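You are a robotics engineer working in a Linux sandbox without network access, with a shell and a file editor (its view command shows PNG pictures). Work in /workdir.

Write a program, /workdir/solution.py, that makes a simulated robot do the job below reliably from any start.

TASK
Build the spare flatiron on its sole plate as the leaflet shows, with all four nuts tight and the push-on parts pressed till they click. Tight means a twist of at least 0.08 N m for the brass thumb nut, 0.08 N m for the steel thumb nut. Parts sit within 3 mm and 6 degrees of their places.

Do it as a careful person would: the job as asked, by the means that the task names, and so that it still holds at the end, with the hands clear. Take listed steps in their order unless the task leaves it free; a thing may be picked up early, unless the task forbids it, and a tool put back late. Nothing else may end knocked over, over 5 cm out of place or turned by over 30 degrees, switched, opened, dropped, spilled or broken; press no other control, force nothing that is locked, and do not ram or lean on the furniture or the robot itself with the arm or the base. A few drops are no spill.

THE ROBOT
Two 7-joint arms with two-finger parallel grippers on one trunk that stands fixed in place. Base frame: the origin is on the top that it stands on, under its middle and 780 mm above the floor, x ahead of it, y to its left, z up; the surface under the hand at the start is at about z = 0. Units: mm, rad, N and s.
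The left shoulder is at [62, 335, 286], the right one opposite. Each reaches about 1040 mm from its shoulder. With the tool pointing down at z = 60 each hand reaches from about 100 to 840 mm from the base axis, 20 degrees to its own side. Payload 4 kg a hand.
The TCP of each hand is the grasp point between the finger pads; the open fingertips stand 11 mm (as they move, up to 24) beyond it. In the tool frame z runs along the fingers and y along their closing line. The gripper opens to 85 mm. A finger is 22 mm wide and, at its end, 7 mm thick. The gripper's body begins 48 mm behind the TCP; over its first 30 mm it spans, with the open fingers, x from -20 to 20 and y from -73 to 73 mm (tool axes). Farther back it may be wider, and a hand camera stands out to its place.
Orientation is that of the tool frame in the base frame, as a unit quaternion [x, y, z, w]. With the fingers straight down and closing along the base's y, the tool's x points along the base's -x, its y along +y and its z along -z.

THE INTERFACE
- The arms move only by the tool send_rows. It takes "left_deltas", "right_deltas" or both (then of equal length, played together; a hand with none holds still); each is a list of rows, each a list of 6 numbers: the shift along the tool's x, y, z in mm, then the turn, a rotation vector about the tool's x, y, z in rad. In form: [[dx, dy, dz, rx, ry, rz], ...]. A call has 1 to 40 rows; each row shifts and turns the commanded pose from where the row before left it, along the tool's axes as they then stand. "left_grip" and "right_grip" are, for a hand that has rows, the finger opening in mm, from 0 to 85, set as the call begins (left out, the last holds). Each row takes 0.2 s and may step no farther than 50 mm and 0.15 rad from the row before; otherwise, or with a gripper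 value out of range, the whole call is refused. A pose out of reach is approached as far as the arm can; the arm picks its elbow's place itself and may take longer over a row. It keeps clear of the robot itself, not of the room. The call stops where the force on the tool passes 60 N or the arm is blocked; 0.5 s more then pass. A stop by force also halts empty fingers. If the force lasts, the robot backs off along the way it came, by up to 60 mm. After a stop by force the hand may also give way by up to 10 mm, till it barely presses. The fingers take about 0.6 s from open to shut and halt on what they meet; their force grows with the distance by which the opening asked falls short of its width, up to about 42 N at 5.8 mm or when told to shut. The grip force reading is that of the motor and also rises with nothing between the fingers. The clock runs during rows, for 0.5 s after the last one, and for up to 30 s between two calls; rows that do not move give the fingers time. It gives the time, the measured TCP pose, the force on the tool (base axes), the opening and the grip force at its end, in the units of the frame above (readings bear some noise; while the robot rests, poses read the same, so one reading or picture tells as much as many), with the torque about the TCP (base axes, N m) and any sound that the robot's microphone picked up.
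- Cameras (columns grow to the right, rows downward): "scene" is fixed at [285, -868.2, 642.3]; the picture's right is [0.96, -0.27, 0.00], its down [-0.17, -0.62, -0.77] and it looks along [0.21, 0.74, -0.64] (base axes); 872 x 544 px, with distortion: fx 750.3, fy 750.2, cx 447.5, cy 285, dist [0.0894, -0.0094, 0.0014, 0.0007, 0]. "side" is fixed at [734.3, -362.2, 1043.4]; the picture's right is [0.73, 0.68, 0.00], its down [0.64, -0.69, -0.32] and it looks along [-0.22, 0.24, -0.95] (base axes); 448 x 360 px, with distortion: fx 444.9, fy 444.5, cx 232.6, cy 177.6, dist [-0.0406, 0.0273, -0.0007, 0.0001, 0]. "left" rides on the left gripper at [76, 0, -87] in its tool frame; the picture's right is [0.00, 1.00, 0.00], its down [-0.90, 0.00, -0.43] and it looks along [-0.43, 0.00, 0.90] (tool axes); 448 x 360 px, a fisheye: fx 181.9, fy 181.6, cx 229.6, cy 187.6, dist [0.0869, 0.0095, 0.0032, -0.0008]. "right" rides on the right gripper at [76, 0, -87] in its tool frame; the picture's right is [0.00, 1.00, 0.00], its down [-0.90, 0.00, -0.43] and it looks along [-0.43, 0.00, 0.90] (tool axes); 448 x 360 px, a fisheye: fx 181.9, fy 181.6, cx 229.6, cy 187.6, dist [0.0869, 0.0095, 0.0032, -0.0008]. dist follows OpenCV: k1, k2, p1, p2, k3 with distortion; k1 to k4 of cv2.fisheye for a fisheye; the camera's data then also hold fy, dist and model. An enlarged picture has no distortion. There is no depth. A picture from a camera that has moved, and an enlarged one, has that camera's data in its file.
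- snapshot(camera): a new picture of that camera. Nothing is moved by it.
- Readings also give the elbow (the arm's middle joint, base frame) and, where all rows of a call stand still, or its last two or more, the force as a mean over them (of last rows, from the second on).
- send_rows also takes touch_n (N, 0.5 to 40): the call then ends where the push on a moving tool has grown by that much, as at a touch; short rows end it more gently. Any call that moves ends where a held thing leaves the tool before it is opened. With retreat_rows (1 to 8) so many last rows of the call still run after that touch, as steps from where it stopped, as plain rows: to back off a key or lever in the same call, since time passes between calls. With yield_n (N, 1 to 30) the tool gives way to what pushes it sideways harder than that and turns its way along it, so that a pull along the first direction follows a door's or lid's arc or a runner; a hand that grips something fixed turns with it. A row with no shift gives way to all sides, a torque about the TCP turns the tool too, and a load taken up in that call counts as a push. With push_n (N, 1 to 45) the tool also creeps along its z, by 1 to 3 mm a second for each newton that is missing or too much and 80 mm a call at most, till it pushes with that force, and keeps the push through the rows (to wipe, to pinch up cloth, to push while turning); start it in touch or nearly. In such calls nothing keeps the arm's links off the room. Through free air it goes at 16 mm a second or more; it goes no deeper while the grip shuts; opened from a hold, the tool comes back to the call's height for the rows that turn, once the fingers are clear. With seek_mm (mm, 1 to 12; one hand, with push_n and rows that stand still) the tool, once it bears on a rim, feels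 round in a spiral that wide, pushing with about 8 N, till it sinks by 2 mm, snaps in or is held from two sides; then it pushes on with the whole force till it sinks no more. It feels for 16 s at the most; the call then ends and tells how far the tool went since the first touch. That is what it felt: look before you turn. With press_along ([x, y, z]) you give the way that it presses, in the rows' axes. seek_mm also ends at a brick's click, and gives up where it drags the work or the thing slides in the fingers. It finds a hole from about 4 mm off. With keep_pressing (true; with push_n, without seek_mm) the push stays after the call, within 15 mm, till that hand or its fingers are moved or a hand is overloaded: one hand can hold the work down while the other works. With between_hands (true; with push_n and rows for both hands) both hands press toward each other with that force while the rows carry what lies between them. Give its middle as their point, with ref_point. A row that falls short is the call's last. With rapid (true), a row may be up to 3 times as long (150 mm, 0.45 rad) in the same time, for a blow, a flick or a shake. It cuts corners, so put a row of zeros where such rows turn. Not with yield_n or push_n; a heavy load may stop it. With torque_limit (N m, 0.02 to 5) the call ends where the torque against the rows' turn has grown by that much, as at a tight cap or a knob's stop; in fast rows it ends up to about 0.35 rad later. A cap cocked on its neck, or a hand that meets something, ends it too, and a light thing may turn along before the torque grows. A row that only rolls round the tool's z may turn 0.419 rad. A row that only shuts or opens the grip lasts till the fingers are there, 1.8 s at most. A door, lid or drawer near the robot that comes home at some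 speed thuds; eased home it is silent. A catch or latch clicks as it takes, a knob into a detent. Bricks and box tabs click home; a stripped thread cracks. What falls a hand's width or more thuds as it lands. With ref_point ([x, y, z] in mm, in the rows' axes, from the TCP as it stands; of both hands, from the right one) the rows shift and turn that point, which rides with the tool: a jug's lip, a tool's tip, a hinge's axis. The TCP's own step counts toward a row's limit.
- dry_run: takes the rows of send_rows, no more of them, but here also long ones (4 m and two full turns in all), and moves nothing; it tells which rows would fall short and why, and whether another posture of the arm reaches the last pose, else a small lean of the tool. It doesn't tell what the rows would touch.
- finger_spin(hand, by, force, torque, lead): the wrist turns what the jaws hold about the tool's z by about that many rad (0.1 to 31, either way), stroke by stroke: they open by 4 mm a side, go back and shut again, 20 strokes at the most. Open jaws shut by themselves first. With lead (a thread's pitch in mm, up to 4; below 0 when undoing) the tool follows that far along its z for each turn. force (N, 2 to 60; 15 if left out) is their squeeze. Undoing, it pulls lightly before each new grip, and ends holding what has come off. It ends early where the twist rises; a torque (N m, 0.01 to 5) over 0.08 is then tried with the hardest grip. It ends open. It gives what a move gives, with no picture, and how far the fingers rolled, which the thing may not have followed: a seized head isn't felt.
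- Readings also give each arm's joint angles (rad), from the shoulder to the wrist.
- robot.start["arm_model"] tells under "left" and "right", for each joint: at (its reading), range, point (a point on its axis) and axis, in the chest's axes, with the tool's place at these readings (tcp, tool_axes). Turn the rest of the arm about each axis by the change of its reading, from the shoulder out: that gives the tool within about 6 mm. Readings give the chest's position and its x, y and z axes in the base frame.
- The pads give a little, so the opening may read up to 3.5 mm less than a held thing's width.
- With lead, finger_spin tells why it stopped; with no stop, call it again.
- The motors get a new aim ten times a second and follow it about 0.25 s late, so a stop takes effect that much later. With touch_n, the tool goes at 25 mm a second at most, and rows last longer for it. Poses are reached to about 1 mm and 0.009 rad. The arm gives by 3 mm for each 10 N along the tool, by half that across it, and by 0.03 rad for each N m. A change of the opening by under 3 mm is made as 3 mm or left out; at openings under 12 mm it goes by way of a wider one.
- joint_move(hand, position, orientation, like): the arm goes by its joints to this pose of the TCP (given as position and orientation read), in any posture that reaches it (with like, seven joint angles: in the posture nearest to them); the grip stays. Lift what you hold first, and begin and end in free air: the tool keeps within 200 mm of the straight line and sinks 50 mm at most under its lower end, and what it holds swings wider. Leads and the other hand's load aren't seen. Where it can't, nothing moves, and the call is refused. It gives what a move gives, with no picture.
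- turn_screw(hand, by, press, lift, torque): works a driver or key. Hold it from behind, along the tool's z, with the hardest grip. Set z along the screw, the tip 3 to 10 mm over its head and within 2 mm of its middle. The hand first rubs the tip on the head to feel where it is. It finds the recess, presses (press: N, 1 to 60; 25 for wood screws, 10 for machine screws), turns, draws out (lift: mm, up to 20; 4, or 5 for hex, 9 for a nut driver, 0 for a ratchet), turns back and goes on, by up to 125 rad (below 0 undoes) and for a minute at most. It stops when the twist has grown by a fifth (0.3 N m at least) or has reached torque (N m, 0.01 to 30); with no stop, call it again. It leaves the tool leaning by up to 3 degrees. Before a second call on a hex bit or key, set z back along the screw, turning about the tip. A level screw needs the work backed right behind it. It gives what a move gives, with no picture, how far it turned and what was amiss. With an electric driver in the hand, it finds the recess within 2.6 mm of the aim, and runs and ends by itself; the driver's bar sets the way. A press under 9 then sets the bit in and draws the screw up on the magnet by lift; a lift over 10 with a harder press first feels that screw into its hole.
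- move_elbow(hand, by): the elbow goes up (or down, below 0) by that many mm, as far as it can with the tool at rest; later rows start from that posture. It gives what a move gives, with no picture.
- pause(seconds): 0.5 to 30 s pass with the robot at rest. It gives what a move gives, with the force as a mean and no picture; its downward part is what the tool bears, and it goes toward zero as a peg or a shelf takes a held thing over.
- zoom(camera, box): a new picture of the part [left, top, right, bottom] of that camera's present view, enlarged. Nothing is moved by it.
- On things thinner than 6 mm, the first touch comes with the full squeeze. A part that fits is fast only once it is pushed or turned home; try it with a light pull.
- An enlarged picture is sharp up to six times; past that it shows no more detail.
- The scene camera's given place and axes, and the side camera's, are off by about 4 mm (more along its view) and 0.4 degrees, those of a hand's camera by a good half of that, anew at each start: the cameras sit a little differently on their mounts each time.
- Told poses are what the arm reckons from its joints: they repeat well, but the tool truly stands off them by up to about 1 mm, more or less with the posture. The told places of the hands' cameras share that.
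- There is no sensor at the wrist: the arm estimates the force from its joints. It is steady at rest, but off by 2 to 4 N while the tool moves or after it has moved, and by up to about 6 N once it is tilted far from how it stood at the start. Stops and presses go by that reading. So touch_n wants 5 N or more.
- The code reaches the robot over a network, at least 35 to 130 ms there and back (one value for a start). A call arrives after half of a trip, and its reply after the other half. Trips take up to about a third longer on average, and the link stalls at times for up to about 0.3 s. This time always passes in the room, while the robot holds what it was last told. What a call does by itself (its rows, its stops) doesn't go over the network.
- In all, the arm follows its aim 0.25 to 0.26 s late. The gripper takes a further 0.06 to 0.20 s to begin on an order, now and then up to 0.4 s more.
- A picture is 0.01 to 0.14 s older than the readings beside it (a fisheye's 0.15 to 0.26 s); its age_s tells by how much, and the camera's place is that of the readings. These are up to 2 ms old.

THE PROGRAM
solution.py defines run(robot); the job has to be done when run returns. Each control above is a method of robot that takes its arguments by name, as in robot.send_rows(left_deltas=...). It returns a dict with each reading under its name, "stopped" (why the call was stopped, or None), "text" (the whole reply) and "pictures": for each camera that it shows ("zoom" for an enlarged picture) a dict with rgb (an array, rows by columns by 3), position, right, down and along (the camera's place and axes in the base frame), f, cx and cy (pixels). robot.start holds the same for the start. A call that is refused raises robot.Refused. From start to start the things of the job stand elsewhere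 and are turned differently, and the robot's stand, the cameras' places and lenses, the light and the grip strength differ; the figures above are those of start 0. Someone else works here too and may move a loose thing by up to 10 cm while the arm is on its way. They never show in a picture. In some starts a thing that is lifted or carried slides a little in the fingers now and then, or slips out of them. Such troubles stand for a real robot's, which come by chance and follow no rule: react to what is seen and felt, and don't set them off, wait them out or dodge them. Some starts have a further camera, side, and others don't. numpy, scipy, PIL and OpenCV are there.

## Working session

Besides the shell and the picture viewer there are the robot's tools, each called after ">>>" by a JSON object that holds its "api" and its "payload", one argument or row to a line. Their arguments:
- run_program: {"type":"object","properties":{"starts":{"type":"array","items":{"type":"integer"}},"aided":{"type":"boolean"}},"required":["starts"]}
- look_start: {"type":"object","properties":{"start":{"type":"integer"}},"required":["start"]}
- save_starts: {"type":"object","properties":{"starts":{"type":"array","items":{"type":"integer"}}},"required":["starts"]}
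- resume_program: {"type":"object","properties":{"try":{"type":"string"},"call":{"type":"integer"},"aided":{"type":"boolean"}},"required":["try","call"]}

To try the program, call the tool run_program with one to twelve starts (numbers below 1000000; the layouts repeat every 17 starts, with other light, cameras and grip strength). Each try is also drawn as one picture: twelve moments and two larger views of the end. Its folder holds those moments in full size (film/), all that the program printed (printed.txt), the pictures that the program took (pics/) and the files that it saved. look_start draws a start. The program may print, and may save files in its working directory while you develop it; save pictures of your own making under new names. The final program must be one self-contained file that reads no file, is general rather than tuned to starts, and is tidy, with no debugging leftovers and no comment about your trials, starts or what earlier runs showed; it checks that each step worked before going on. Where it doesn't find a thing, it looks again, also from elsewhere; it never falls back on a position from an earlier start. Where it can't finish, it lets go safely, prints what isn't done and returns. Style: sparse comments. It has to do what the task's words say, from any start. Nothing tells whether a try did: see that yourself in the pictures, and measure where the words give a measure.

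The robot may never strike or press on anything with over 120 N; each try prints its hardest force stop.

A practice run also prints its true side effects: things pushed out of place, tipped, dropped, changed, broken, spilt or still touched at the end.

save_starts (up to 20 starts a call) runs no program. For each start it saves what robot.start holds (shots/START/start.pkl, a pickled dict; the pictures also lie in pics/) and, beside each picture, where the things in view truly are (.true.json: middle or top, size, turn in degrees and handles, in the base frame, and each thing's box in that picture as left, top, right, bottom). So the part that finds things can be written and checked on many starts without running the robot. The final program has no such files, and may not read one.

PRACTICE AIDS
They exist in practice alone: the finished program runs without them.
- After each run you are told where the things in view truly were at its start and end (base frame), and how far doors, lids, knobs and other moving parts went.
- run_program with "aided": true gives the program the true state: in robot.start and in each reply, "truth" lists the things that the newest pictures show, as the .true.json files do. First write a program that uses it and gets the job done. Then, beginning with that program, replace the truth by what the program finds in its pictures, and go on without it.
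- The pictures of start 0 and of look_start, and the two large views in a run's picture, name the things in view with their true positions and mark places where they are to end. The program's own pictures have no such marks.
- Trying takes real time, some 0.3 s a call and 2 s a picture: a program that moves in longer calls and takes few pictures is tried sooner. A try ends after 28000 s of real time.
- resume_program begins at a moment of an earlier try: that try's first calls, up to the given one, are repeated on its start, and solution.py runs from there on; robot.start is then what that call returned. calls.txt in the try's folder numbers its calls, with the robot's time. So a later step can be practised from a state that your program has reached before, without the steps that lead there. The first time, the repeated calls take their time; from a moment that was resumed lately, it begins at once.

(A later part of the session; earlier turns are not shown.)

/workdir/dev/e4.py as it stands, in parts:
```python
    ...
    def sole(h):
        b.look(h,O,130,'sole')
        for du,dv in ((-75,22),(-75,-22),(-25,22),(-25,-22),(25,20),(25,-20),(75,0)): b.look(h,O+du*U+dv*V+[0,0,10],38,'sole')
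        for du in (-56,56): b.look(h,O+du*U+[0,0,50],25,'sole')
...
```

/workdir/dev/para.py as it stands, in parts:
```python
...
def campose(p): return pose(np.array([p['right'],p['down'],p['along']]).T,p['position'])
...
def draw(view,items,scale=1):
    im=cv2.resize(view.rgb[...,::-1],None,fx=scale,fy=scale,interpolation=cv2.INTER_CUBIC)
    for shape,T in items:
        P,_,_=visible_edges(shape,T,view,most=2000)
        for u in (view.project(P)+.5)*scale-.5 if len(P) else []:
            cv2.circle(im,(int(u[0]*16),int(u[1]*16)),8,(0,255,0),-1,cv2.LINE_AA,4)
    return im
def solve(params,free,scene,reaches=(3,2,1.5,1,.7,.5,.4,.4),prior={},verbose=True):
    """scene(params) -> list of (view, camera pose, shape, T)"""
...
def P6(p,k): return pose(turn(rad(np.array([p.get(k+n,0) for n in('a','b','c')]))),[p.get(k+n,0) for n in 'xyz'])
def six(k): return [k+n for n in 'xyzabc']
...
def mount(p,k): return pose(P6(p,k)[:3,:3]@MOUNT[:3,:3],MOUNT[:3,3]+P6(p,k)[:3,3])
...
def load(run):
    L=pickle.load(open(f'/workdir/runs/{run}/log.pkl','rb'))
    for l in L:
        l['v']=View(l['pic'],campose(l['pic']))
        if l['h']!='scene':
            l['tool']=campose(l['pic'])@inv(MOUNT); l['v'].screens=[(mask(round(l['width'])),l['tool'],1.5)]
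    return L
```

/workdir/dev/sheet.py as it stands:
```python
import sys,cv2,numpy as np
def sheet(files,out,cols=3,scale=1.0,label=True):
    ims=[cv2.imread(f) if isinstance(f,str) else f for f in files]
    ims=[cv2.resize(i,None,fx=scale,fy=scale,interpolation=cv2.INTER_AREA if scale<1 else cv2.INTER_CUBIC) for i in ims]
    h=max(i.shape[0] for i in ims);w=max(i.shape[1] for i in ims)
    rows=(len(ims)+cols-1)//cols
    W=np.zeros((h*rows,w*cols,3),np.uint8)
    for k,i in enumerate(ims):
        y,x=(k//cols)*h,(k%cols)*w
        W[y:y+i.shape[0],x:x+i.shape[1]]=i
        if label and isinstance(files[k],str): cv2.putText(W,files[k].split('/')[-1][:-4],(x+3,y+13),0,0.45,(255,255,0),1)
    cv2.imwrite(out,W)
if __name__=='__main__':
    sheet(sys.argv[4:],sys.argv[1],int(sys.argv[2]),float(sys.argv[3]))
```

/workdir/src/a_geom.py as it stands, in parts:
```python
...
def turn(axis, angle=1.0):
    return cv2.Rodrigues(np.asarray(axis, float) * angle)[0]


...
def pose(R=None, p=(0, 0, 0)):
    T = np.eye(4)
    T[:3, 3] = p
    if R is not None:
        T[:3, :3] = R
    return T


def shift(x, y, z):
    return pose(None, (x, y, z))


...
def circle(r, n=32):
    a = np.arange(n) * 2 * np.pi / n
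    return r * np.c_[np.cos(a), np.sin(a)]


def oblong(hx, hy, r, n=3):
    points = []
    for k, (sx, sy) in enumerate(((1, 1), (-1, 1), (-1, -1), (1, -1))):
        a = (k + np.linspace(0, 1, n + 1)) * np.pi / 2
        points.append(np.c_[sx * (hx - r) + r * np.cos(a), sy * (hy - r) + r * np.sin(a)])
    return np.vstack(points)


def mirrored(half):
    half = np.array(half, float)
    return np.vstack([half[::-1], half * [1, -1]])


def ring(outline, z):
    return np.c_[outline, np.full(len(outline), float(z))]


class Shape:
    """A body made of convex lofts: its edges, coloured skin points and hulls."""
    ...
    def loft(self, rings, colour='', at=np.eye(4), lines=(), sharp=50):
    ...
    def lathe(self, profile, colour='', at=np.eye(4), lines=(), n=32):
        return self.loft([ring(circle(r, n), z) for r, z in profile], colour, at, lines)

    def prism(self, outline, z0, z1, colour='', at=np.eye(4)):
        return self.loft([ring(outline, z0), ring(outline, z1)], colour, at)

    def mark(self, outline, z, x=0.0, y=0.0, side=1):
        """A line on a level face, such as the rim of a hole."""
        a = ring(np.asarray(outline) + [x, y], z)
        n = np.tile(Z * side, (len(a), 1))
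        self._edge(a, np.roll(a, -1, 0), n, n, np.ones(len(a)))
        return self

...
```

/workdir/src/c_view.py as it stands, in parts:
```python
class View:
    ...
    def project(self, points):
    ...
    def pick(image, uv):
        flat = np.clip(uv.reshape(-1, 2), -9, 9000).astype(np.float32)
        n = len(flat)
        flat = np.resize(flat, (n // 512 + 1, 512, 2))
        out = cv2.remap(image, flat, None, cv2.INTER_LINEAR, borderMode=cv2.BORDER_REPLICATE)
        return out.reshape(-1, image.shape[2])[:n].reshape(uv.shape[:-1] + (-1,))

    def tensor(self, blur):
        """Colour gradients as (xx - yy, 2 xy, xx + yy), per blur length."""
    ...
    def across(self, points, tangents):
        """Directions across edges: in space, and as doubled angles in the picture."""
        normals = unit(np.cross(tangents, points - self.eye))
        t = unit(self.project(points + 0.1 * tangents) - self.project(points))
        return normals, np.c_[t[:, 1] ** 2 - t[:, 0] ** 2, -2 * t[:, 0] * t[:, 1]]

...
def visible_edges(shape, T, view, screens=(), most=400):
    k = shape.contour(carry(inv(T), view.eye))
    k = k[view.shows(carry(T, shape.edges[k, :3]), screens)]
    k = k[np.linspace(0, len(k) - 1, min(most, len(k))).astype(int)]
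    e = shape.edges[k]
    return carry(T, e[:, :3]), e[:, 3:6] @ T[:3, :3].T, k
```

View /workdir/pics/s.png

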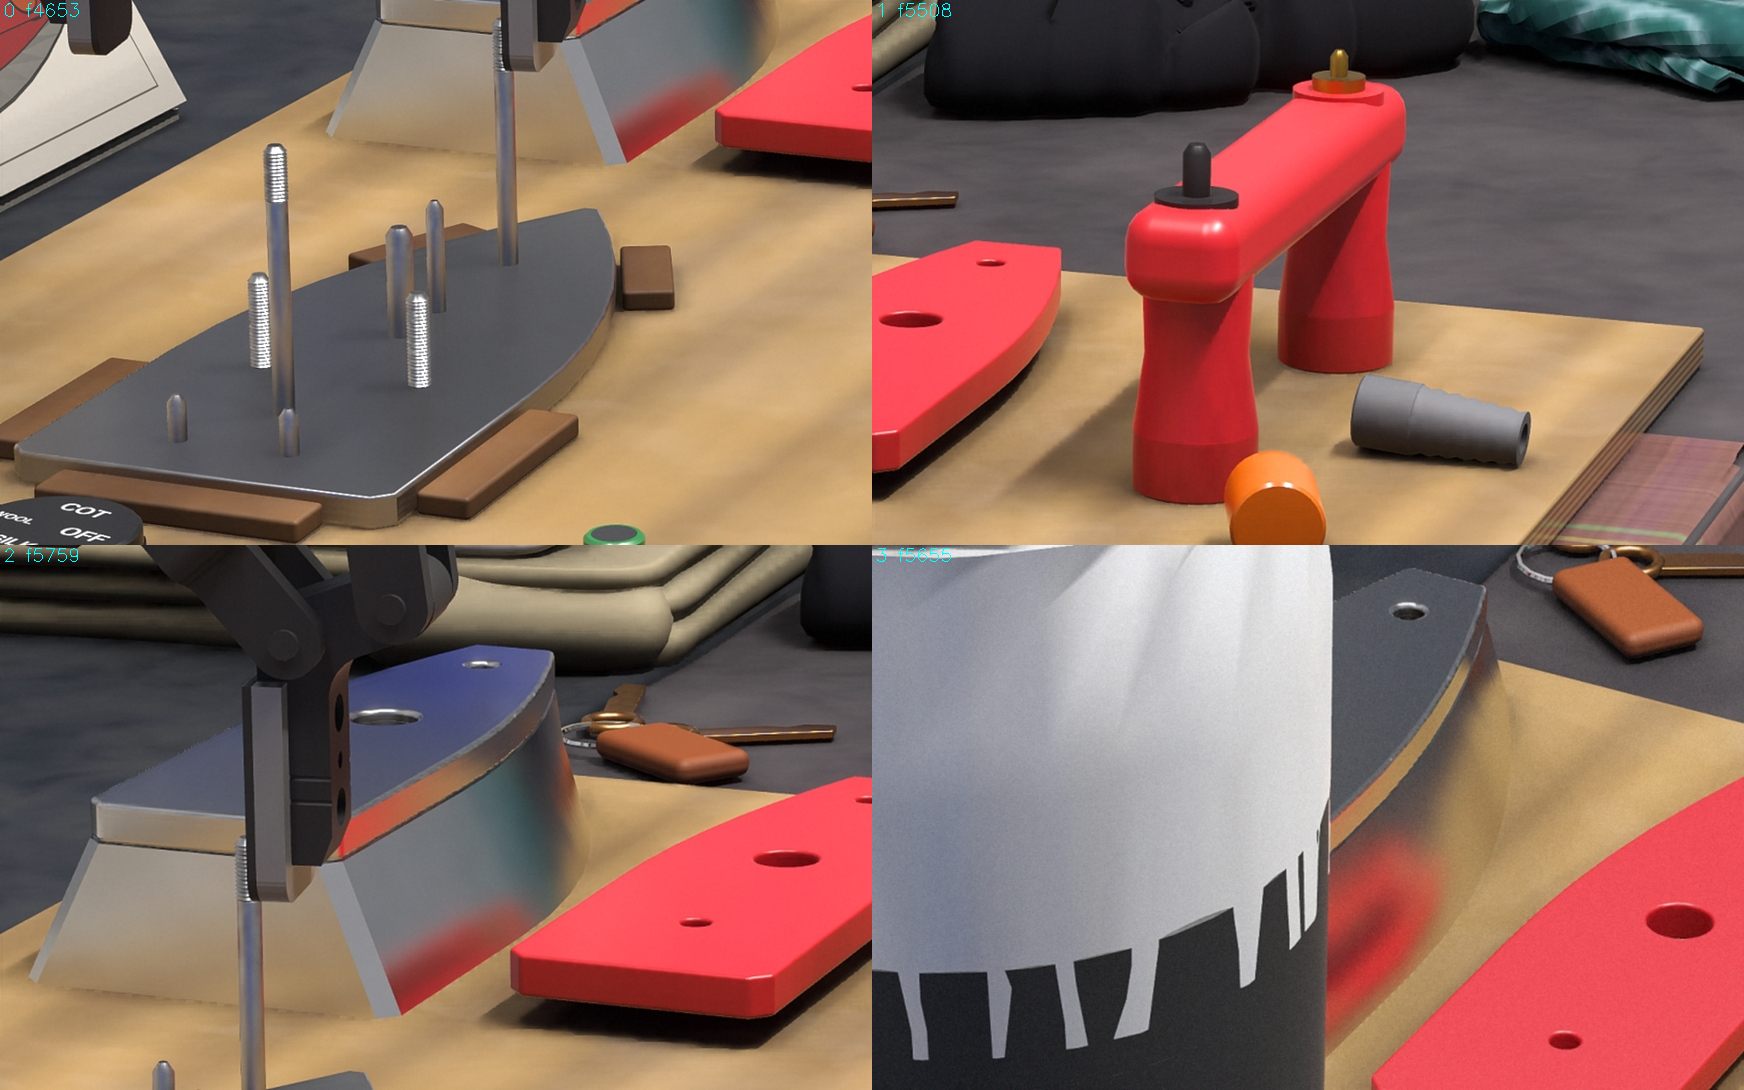

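```bash
cd /workdir; cat > dev/m_sole.py <<'EOF'
exec(open('/workdir/dev/para.py').read())
L=load('007_start0'); cal=pickle.load(open('/workdir/dev/cal0.pkl','rb')); M=load('007_start10')
xs=(-30,-15,0,15,30,45,60,75,90)
p={'x0':-97,'w':44,'ch':4,'x1':104,'w1':2,'w-30':44,'w-15':44,'w0':42.5,'w15':40,'w30':36.5,'w45':31.5,'w60':25.5,'w75':18.5,'w90':10,'th':6,
 'hl':59,'rl':2.5,'hs':21,'rs':2.5,'h0':26,'r0':3.2,'ht':26,'rt':2.2,'hp':10,'rp':2.2,'px':-80,'py':13,
 'a0':-84,'a1':-29,'ay0':44.7,'ay1':56,'jh':-1,'b0':-109,'b1':-97.7,'by':30,'cx':66,'cy':29.5,'ca':-25,'cl':17,'cw':6,'ll':56}
shape=list(p)
@lru_cache(80)
def sole_(items):
    p=dict(items)
    s=Shape(1.5).prism(mirrored([(p['x0'],p['w']-p['ch']),(p['x0']+p['ch'],p['w'])]+[(x,p[f'w{x}']) for x in xs]+[(p['x1'],p['w1'])]),-p['th'],0)
    for x,y,k in ((p['ll'],0,'l'),(-p['ll'],0,'l'),(-30,19,'s'),(-30,-19,'s'),(0,0,'0'),(18,0,'t'),(p['px'],p['py'],'p'),(p['px'],-p['py'],'p')):
        r,h=p['r'+k],p['h'+k]; s.lathe([(r,0),(r,h-1.8),(r-1.2,h)],at=shift(x,y,0),n=16)
    box=lambda a,b,c,d:np.array([[b,d],[a,d],[a,c],[b,c]])
    s.prism(box(p['a0'],p['a1'],p['ay0'],p['ay1']),-p['th'],p['jh']).prism(box(p['a0'],p['a1'],-p['ay1'],-p['ay0']),-p['th'],p['jh']).prism(box(p['b0'],p['b1'],-p['by'],p['by']),-p['th'],p['jh'])
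    for k in (1,-1): s.prism(box(-p['cl'],p['cl'],-p['cw'],p['cw']),-p['th'],p['jh'],at=pose(turn(Z,rad(k*p['ca'])),[p['cx'],k*p['cy'],0]))
    return s
V=[l for l in L if l['tag']=='sole' and l['h']!='scene']
st=[0,1,2,4,5,6,7] ; V=[(f's{j}',l) for j in (0,1,2,5,6,7) for l in V[10*j+1:10*j+10]]
keys=sorted({k for k,_ in V})
for k in keys+['S','T']: p.update({k+'x':477.5,k+'y':-27,k+'z':15,k+'a':0,k+'b':0,k+'c':45})
sc=[('S',M[-5]),('T',L[-5])]
def scene(p):
    sh=sole_(tuple((k,p[k]) for k in shape))
    return [(l['v'],l['T']@mount(cal[l['h']],'') if l['h']!='scene' else campose(l['pic']),sh,P6(p,k)) for k,l in V]
p=solve(p,[k+n for k in keys for n in 'xyc'],scene,(4,3,2,1.5))
p=solve(p,[k+n for k in keys for n in 'xyc']+[s for s in shape if s!='ll'],scene,(3,2,1.5,1))
p=solve(p,[k+n for k in keys for n in 'xyzabc']+[s for s in shape if s!='ll'],scene,(1,.7,.5,.4))
pickle.dump(p,open('/workdir/dev/sole.pkl','wb'))
S=scene(p); sheet([draw(S[i][0],[S[i][2:]]) for i in (0,2,4,6,7,8,27,33)],'pics/s.png',4,1)
EOF
time python3 dev/m_sole.py | tail -1
```

```text
s0x=476.92(0.01) s0y=-24.86(0.02) s0z=15.52(0.08) s0a=-0.13(0.04) s0b=0.14(0.04) s0c=45.16(0.01) s1x=476.99(0.02) s1y=-24.59(0.02) s1z=16.05(0.09) s1a=0.21(0.03) s1b=0.07(0.04) s1c=45.21(0.01) s2x=476.81(0.02) s2y=-24.91(0.01) s2z=15.58(0.08) s2a=-0.18(0.03) s2b=0.19(0.04) s2c=45.17(0.01) s5x=477.35(0.02) s5y=-24.86(0.01) s5z=15.98(0.08) s5a=-0.05(0.03) s5b=0.07(0.04) s5c=44.99(0.01) s6x=477.32(0.02) s6y=-25.26(0.02) s6z=16.14(0.09) s6a=0.05(0.03) s6b=0.13(0.04) s6c=44.90(0.01) s7x=477.82(0.02) s7y=-24.85(0.02) s7z=16.07(0.08) s7a=-0.10(0.03) s7b=0.02(0.04) s7c=44.87(0.01) x0=-95.16(0.05) w=43.21(0.03) ch=3.70(0.09) x1=103.47(0.12) w1=1.50(0.09) w-30=43.44(0.03) w-15=42.98(0.04) w0=41.68(0.04) w15=39.24(0.05) w30=35.59(0.05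) w45=31.02(0.04) w60=25.34(0.04) w75=18.36(0.04) w90=9.88(0.05) th=5.25(0.15) hl=59.98(0.09) rl=2.24(0.01) hs=21.71(0.11) rs=2.43(0.01) h0=24.92(0.12) r0=2.98(0.01) ht=25.97(0.14) rt=1.99(0.02) hp=9.77(0.08) rp=1.96(0.01) px=-78.45(0.04) py=13.01(0.02) a0=-83.70(0.07) a1=-29.75(0.05) ay0=43.44(0.02) ay1=55.85(0.03) jh=-0.32(0.06) b0=-106.98(0.06) b1=-95.35(0.05) by=29.28(0.05) cx=67.81(0.08) cy=28.74(0.04) ca=-24.14(0.09) cl=16.49(0.07) cw=6.37(0.01) | rms 0.107 support 0.74
real	0m26.786s
user	0m27.442s
sys	0m0.931s
```

View /workdir/pics/s.png

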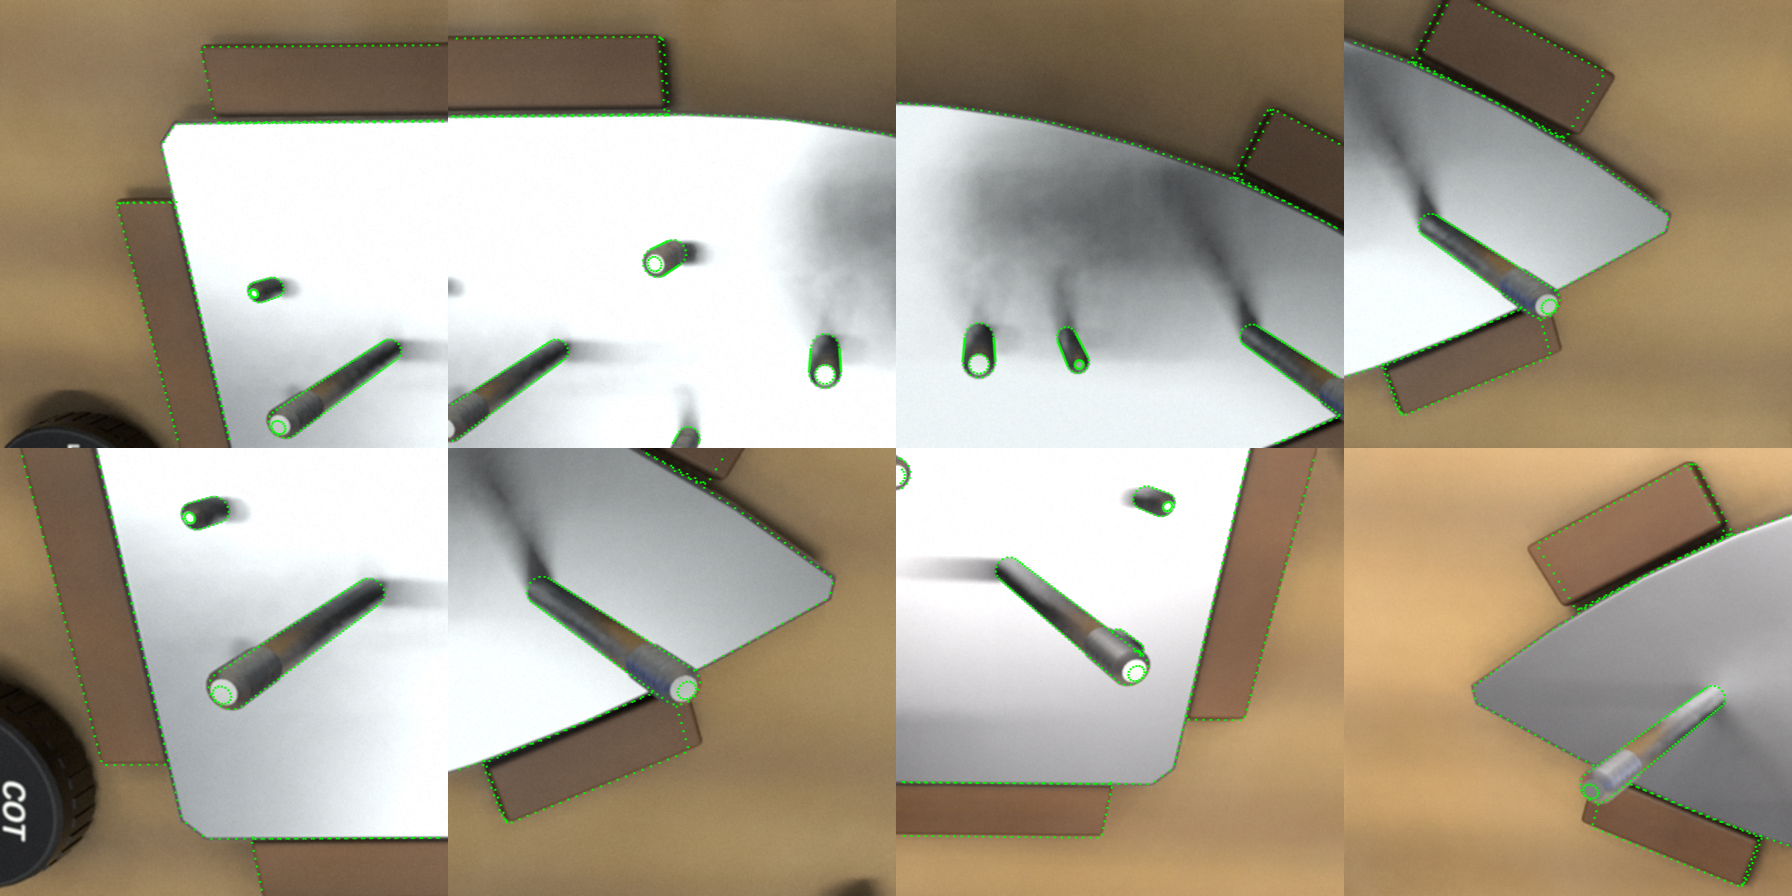

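```bash
cd /workdir; python3 - <<'EOF'
s=open('dev/m_sole.py').read()
s=s.replace("r,h=p['r'+k],p['h'+k]; s.lathe([(r,0),(r,h-1.8),(r-1.2,h)],at=shift(x,y,0),n=16)",
"""r,h=p['r'+k],p['h'+k]
        if k=='l': s.lathe([(p['rb'],0),(p['rb'],h-p['tl'])],at=shift(x,y,0),n=16)
        s.lathe([(r,h-p['tl'] if k=='l' else 0),(r,h-p['c'+k+'h']),(p['c'+k+'r'],h)],at=shift(x,y,0),n=16)""")
s=s.replace("shape=list(p)","""p.update({k:v for k,v in pickle.load(open('/workdir/dev/sole.pkl','rb')).items() if k in p})
p.update(th=7,jh=-2,ay0=44.3,ay1=56.3,b1=-96,b0=-108,cl=18,cx=69,cy=28.7,cw=6,rb=2.2,rl=2.5,tl=13,hl=60.5,clh=1.2,clr=1.5,csh=1.2,csr=1.5,c0h=2,c0r=1.7,cth=2,ctr=.9,cph=2,cpr=.8,hs=22,h0=25,hp=10)
shape=list(p)""")
s=s.replace("for k in keys+['S','T']: p.update({k+'x':477.5,k+'y':-27,k+'z':15,k+'a':0,k+'b':0,k+'c':45})","p.update({k:v for k,v in pickle.load(open('/workdir/dev/sole.pkl','rb')).items() if k[:2] in keys})\nfor k in 'ST': p.update({k+'x':477.5,k+'y':-25,k+'z':16,k+'a':0,k+'b':0,k+'c':45})")
s=s[:s.index("p=solve(")]+'''
V0=V; V=sc
from itertools import product
for k,l in sc:
    sh=sole_(tuple((k,p[k]) for k in shape)); v=l['v']; best=[]
    P,t,_=visible_edges(sh,P6(p,k),v); _,dd=v.across(P,t); Tn=v.tensor(2)
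    for a,b in product(np.arange(-14,14,.5),repeat=2):
        d=v.camera[:3,:2]@[a,b]; q=v.pick(Tn,v.project(P+d)); best.append((np.mean(np.sum(q[:,:2]*dd,1)/(q[:,2]+4e-4)),tuple(d)))
    for n,x in zip('xyz',max(best)[1]): p[k+n]+=x
p=solve(p,six('S')+six('T'),scene,(2,1.5,1,.7),prior={k+n:.4 for k in 'ST' for n in 'abc'})
V=V0+sc*4
p=solve(p,[k+n for k in keys+['S','T'] for n in 'xyzabc']+[s for s in shape if s not in('ll','th')],scene,(.8,.6,.5,.4))
S=scene(p); sheet([draw(S[i][0],[S[i][2:]]) for i in (-1,-2)],'pics/s.png',2,1)
'''
open('dev/m_sole2.py','w').write(s)
EOF
python3 dev/m_sole2.py | tail -1 | sed 's/([0-9.]*)//g'
cat > dev/m_cover.py <<'EOF'
exec(open('/workdir/dev/para.py').read())
L=load('007_start0'); cal=pickle.load(open('/workdir/dev/cal0.pkl','rb'))
top=np.array([(-91.7,24.8),(-87.6,28.9),(-30,28.95),(-15,28.75),(0,27.8),(15,26.05),(30,23.5),(45,20.2),(60,16.1),(75.8,10.85)])
bot=np.array([(-95,39),(-91,43),(-30,43),(-15,42.6),(0,41.3),(15,38.8),(35,33.8),(55,27),(78,16.5),(102,1.5)])
p=dict(band=9,rl=3.4,r0=7.2,ins=0,l=56,Px=618-2.5,Py=200-2.5,Pz=49,Pc=45,Pa=0,Pb=0)
shape=['band','rl','r0','ins','l']
@lru_cache(50)
def cover_(items):
    p=dict(items); t=mirrored(top-np.c_[np.r_[-1,-1,[0]*7,1],np.ones(10)]*p['ins'])
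    s=Shape(1.5).prism(t,-p['band'],0).loft([ring(mirrored(bot),-40),ring(t,-p['band'])])
    for x,y,r in ((p['l'],0,p['rl']),(-p['l'],0,p['rl']),(0,0,p['r0'])): s.mark(circle(r,24),0,x,y)
    return s
def scene(p): return [(l['v'],l['T']@mount(cal['left'],''),cover_(tuple((k,p[k]) for k in shape)),P6(p,'P')) for l in L if l['tag']=='cover' and l['h']!='scene']
p=solve(p,['Px','Py','Pz','Pc'],scene,(3,2,1.5,1))
p=solve(p,six('P')+shape[:-1],scene,(1.5,1,.7,.5))
S=scene(p); ims=[draw(S[i][0],[S[i][2:]]) for i in (0,3,4,7)]
# handle
p=dict(x0=-70,x1=78,hy=11,z0=46,z1=64,r=5,R=13.5,h1=14,Rn=11,h2=36,Rt=12,ar=9,ah=1.5,apr=3,aph=12,br=10,bh=1.5,cr=6,chh=3.5,bpr=2,bph=9.5)
shape=list(p)
@lru_cache(50)
def handle_(items):
    p=dict(items); s=Shape(1.5); r=p['r']; mid=(p['x0']+p['x1'])/2; hx=(p['x1']-p['x0'])/2
    rr=[(r*(1-np.sin(a)),r*(1-np.cos(a))) for a in np.linspace(0,np.pi/2,4)]
    rings=[(i,p['z0']+h) for i,h in rr]+[(i,p['z1']-h) for i,h in rr[::-1]]
    s.loft([ring(oblong(hx-i,p['hy']-i,max(r-i,.3))+[mid,0],z) for i,z in rings])
    for x in (-56,56): s.lathe([(p['R'],0),(p['R'],p['h1']),(p['Rn'],p['h2'])],at=shift(x,0,0)).lathe([(p['Rn'],p['h2']),(p['Rt'],p['z0']+2)],at=shift(x,0,0))
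    a=shift(-56,0,p['z1']);b=shift(56,0,p['z1'])
    s.lathe([(p['ar'],-1),(p['ar'],p['ah'])],at=a).lathe([(p['apr'],p['ah']),(p['apr'],p['aph']-2),(p['apr']-1.3,p['aph'])],at=a,n=16)
    s.lathe([(p['br'],-1),(p['br'],p['bh'])],at=b).lathe([(p['cr'],p['bh']),(p['cr'],p['chh'])],at=b).lathe([(p['bpr'],p['chh']),(p['bpr'],p['bph']-2),(p['bpr']-1.1,p['bph'])],at=b,n=16)
    return s
R0=turn(Z,rad(-129))@turn(X,rad(91))
def HT(p): return pose(P6(p,'H')[:3,:3]@R0,P6(p,'H')[:3,3])
c=np.array([749,-26,22])-R0@[4,0,38]
p.update(Hx=c[0],Hy=c[1],Hz=c[2],Ha=0,Hb=0,Hc=0)
M=load('007_start10'); K=load('005_start0')
p.update(Sx=742-2.8,Sy=71-2.8,Sz=9,Sa=0,Sb=0,Sc=45)
V=[l for l in L if l['tag']=='handle' and l['h']!='scene']+[l for l in K if l['tag']=='handle_d']
def scene(p):
    sh=handle_(tuple((k,p[k]) for k in shape))
    return [(l['v'],l['T']@mount(cal['left'],''),sh,HT(p)) for l in V]
S=scene(p); ims+=[draw(S[i][0],[S[i][2:]]) for i in (0,3,4,7)]
sheet(ims,'pics/s2.png',4,1)
pickle.dump(p,open('/tmp/h.pkl','wb'))
EOF
python3 dev/m_cover.py | sed 's/([0-9.]*)//g'; python3 -c "
import cv2,numpy as np
a=cv2.imread('/workdir/pics/s.png');b=cv2.imread('/workdir/pics/s2.png')
cv2.imwrite('/workdir/pics/s.png',np.vstack([a,b[:,:a.shape[1]]]))"
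```

```text
s0x=476.94 s0y=-24.84 s0z=15.43 s0a=-0.13 s0b=-0.02 s0c=45.15 s1x=476.96 s1y=-24.66 s1z=15.67 s1a=0.08 s1b=0.04 s1c=45.21 s2x=476.82 s2y=-24.88 s2z=15.50 s2a=-0.10 s2b=0.15 s2c=45.20 s5x=477.38 s5y=-24.80 s5z=15.88 s5a=0.03 s5b=-0.01 s5c=45.04 s6x=477.28 s6y=-25.33 s6z=15.79 s6a=-0.00 s6b=0.14 s6c=44.89 s7x=477.84 s7y=-24.80 s7z=15.97 s7a=-0.02 s7b=-0.10 s7c=44.88 Sx=470.15 Sy=-23.88 Sz=21.30 Sa=0.28 Sb=0.16 Sc=45.73 Tx=472.46 Ty=-24.60 Tz=17.91 Ta=-0.17 Tb=-0.01 Tc=44.98 x0=-95.33 w=43.27 ch=3.70 x1=103.42 w1=1.52 w-30=43.48 w-15=43.03 w0=41.70 w15=39.25 w30=35.57 w45=31.04 w60=25.36 w75=18.36 w90=9.90 hl=59.25 rl=2.47 hs=21.44 rs=2.43 h0=25.14 r0=2.95 ht=26.11 rt=1.97 hp=10.11 rp=1.87 px=-78.45 py=13.00 a0=-84.15 a1=-30.14 ay0=44.31 ay1=56.46 jh=-1.95 b0=-108.29 b1=-96.39 by=29.35 cx=69.45 cy=28.56 ca=-23.98 cl=17.94 cw=6.29 rb=2.23 tl=12.11 clh=1.11 clr=1.58 csh=1.27 csr=0.99 c0h=1.82 c0r=1.87 cth=1.84 ctr=0.84 cph=1.38 cpr=0.88 | rms 0.104 support 0.69
Px=615.67 Py=197.67 Pz=47.96 Pc=44.74 | rms 0.376 support 0.63
Px=615.48 Py=197.86 Pz=48.82 Pa=-0.27 Pb=-0.07 Pc=44.94 band=5.79 rl=3.78 r0=7.80 ins=0.67 | rms 0.159 support 0.7
```

```bash
cd /workdir && ls -la . src dev runs pics | head -150
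```

```text
.:
total 44
drwxr-xr-x  8 agent agent 4096 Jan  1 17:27 .
drwxr-xr-x 22 root  root  4096 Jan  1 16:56 ..
drwxr-xr-x  2 agent agent 4096 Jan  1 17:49 dev
drwxr-xr-x  2 agent agent 4096 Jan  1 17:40 pics
drwxr-xr-x 11 agent agent 4096 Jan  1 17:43 runs
drwxr-xr-x 19 agent agent 4096 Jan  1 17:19 shots
-rw-r--r--  1 agent agent 5868 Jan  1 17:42 solution.py
drwxr-xr-x  2 agent agent 4096 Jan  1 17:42 src
drwxr-xr-x  3 agent agent 4096 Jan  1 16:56 start0

dev:
total 80
drwxr-xr-x 2 agent agent 4096 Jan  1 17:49 .
drwxr-xr-x 8 agent agent 4096 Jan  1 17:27 ..
-rw-r--r-- 1 agent agent 3154 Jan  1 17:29 base.py
-rw-r--r-- 1 agent agent  389 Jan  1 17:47 cal0.pkl
-rw-r--r-- 1 agent agent  802 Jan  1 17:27 e1.py
-rw-r--r-- 1 agent agent 1755 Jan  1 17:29 e2.py
-rw-r--r-- 1 agent agent 1410 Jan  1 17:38 e3.py
-rw-r--r-- 1 agent agent 2714 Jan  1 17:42 e4.py
-rw-r--r-- 1 agent agent 2828 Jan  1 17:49 m_cover.py
-rw-r--r-- 1 agent agent 1849 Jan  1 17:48 m_deck.py
-rw-r--r-- 1 agent agent 1933 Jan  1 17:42 m_finger.py
-rw-r--r-- 1 agent agent 1514 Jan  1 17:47 m_plate.py
-rw-r--r-- 1 agent agent 2269 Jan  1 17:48 m_sole.py
-rw-r--r-- 1 agent agent 3115 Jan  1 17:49 m_sole2.py
-rw-r--r-- 1 agent agent 1034 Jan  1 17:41 ortho.py
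-rw-r--r-- 1 agent agent 4139 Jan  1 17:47 para.py
-rw-r--r-- 1 agent agent  759 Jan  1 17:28 sheet.py
-rw-r--r-- 1 agent agent  476 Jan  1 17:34 show.py
-rw-r--r-- 1 agent agent 2084 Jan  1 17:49 sole.pkl

pics:
total 27052
drwxr-xr-x 2 agent agent    4096 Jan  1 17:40 .
drwxr-xr-x 8 agent agent    4096 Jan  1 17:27 ..
-rw-r--r-- 1 agent agent 5255637 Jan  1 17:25 leaflet.png
-rw-r--r-- 1 agent agent 1780486 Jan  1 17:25 leaflet_a.png
-rw-r--r-- 1 agent agent 1774725 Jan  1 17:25 leaflet_b.png
-rw-r--r-- 1 agent agent 1733715 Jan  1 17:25 leaflet_c.png
-rw-r--r-- 1 agent agent 3191287 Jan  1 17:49 s.png
-rw-r--r-- 1 agent agent 1923283 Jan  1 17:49 s2.png
-rw-r--r-- 1 agent agent 4106795 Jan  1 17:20 scenes0.png
-rw-r--r-- 1 agent agent 4181932 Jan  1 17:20 scenes1.png
-rw-r--r-- 1 agent agent 3726294 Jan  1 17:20 scenes2.png

runs:
total 44
drwxr-xr-x 11 agent agent 4096 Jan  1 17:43 .
drwxr-xr-x  8 agent agent 4096 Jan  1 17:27 ..
drwxr-xr-x  4 agent agent 4096 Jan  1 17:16 001_start0
drwxr-xr-x  4 agent agent 4096 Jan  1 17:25 003_start16
drwxr-xr-x  4 agent agent 4096 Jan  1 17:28 004_start0
drwxr-xr-x  4 agent agent 4096 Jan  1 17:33 005_start0
drwxr-xr-x  4 agent agent 4096 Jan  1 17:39 006_start1
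drwxr-xr-x  4 agent agent 4096 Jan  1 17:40 006_start10
drwxr-xr-x  4 agent agent 4096 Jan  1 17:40 006_start13
drwxr-xr-x  4 agent agent 4096 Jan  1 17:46 007_start0
drwxr-xr-x  4 agent agent 4096 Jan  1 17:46 007_start10

src:
total 24
drwxr-xr-x 2 agent agent 4096 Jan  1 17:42 .
drwxr-xr-x 8 agent agent 4096 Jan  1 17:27 ..
-rw-r--r-- 1 agent agent 6410 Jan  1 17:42 a_geom.py
-rw-r--r-- 1 agent agent 4895 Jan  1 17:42 c_view.py
```

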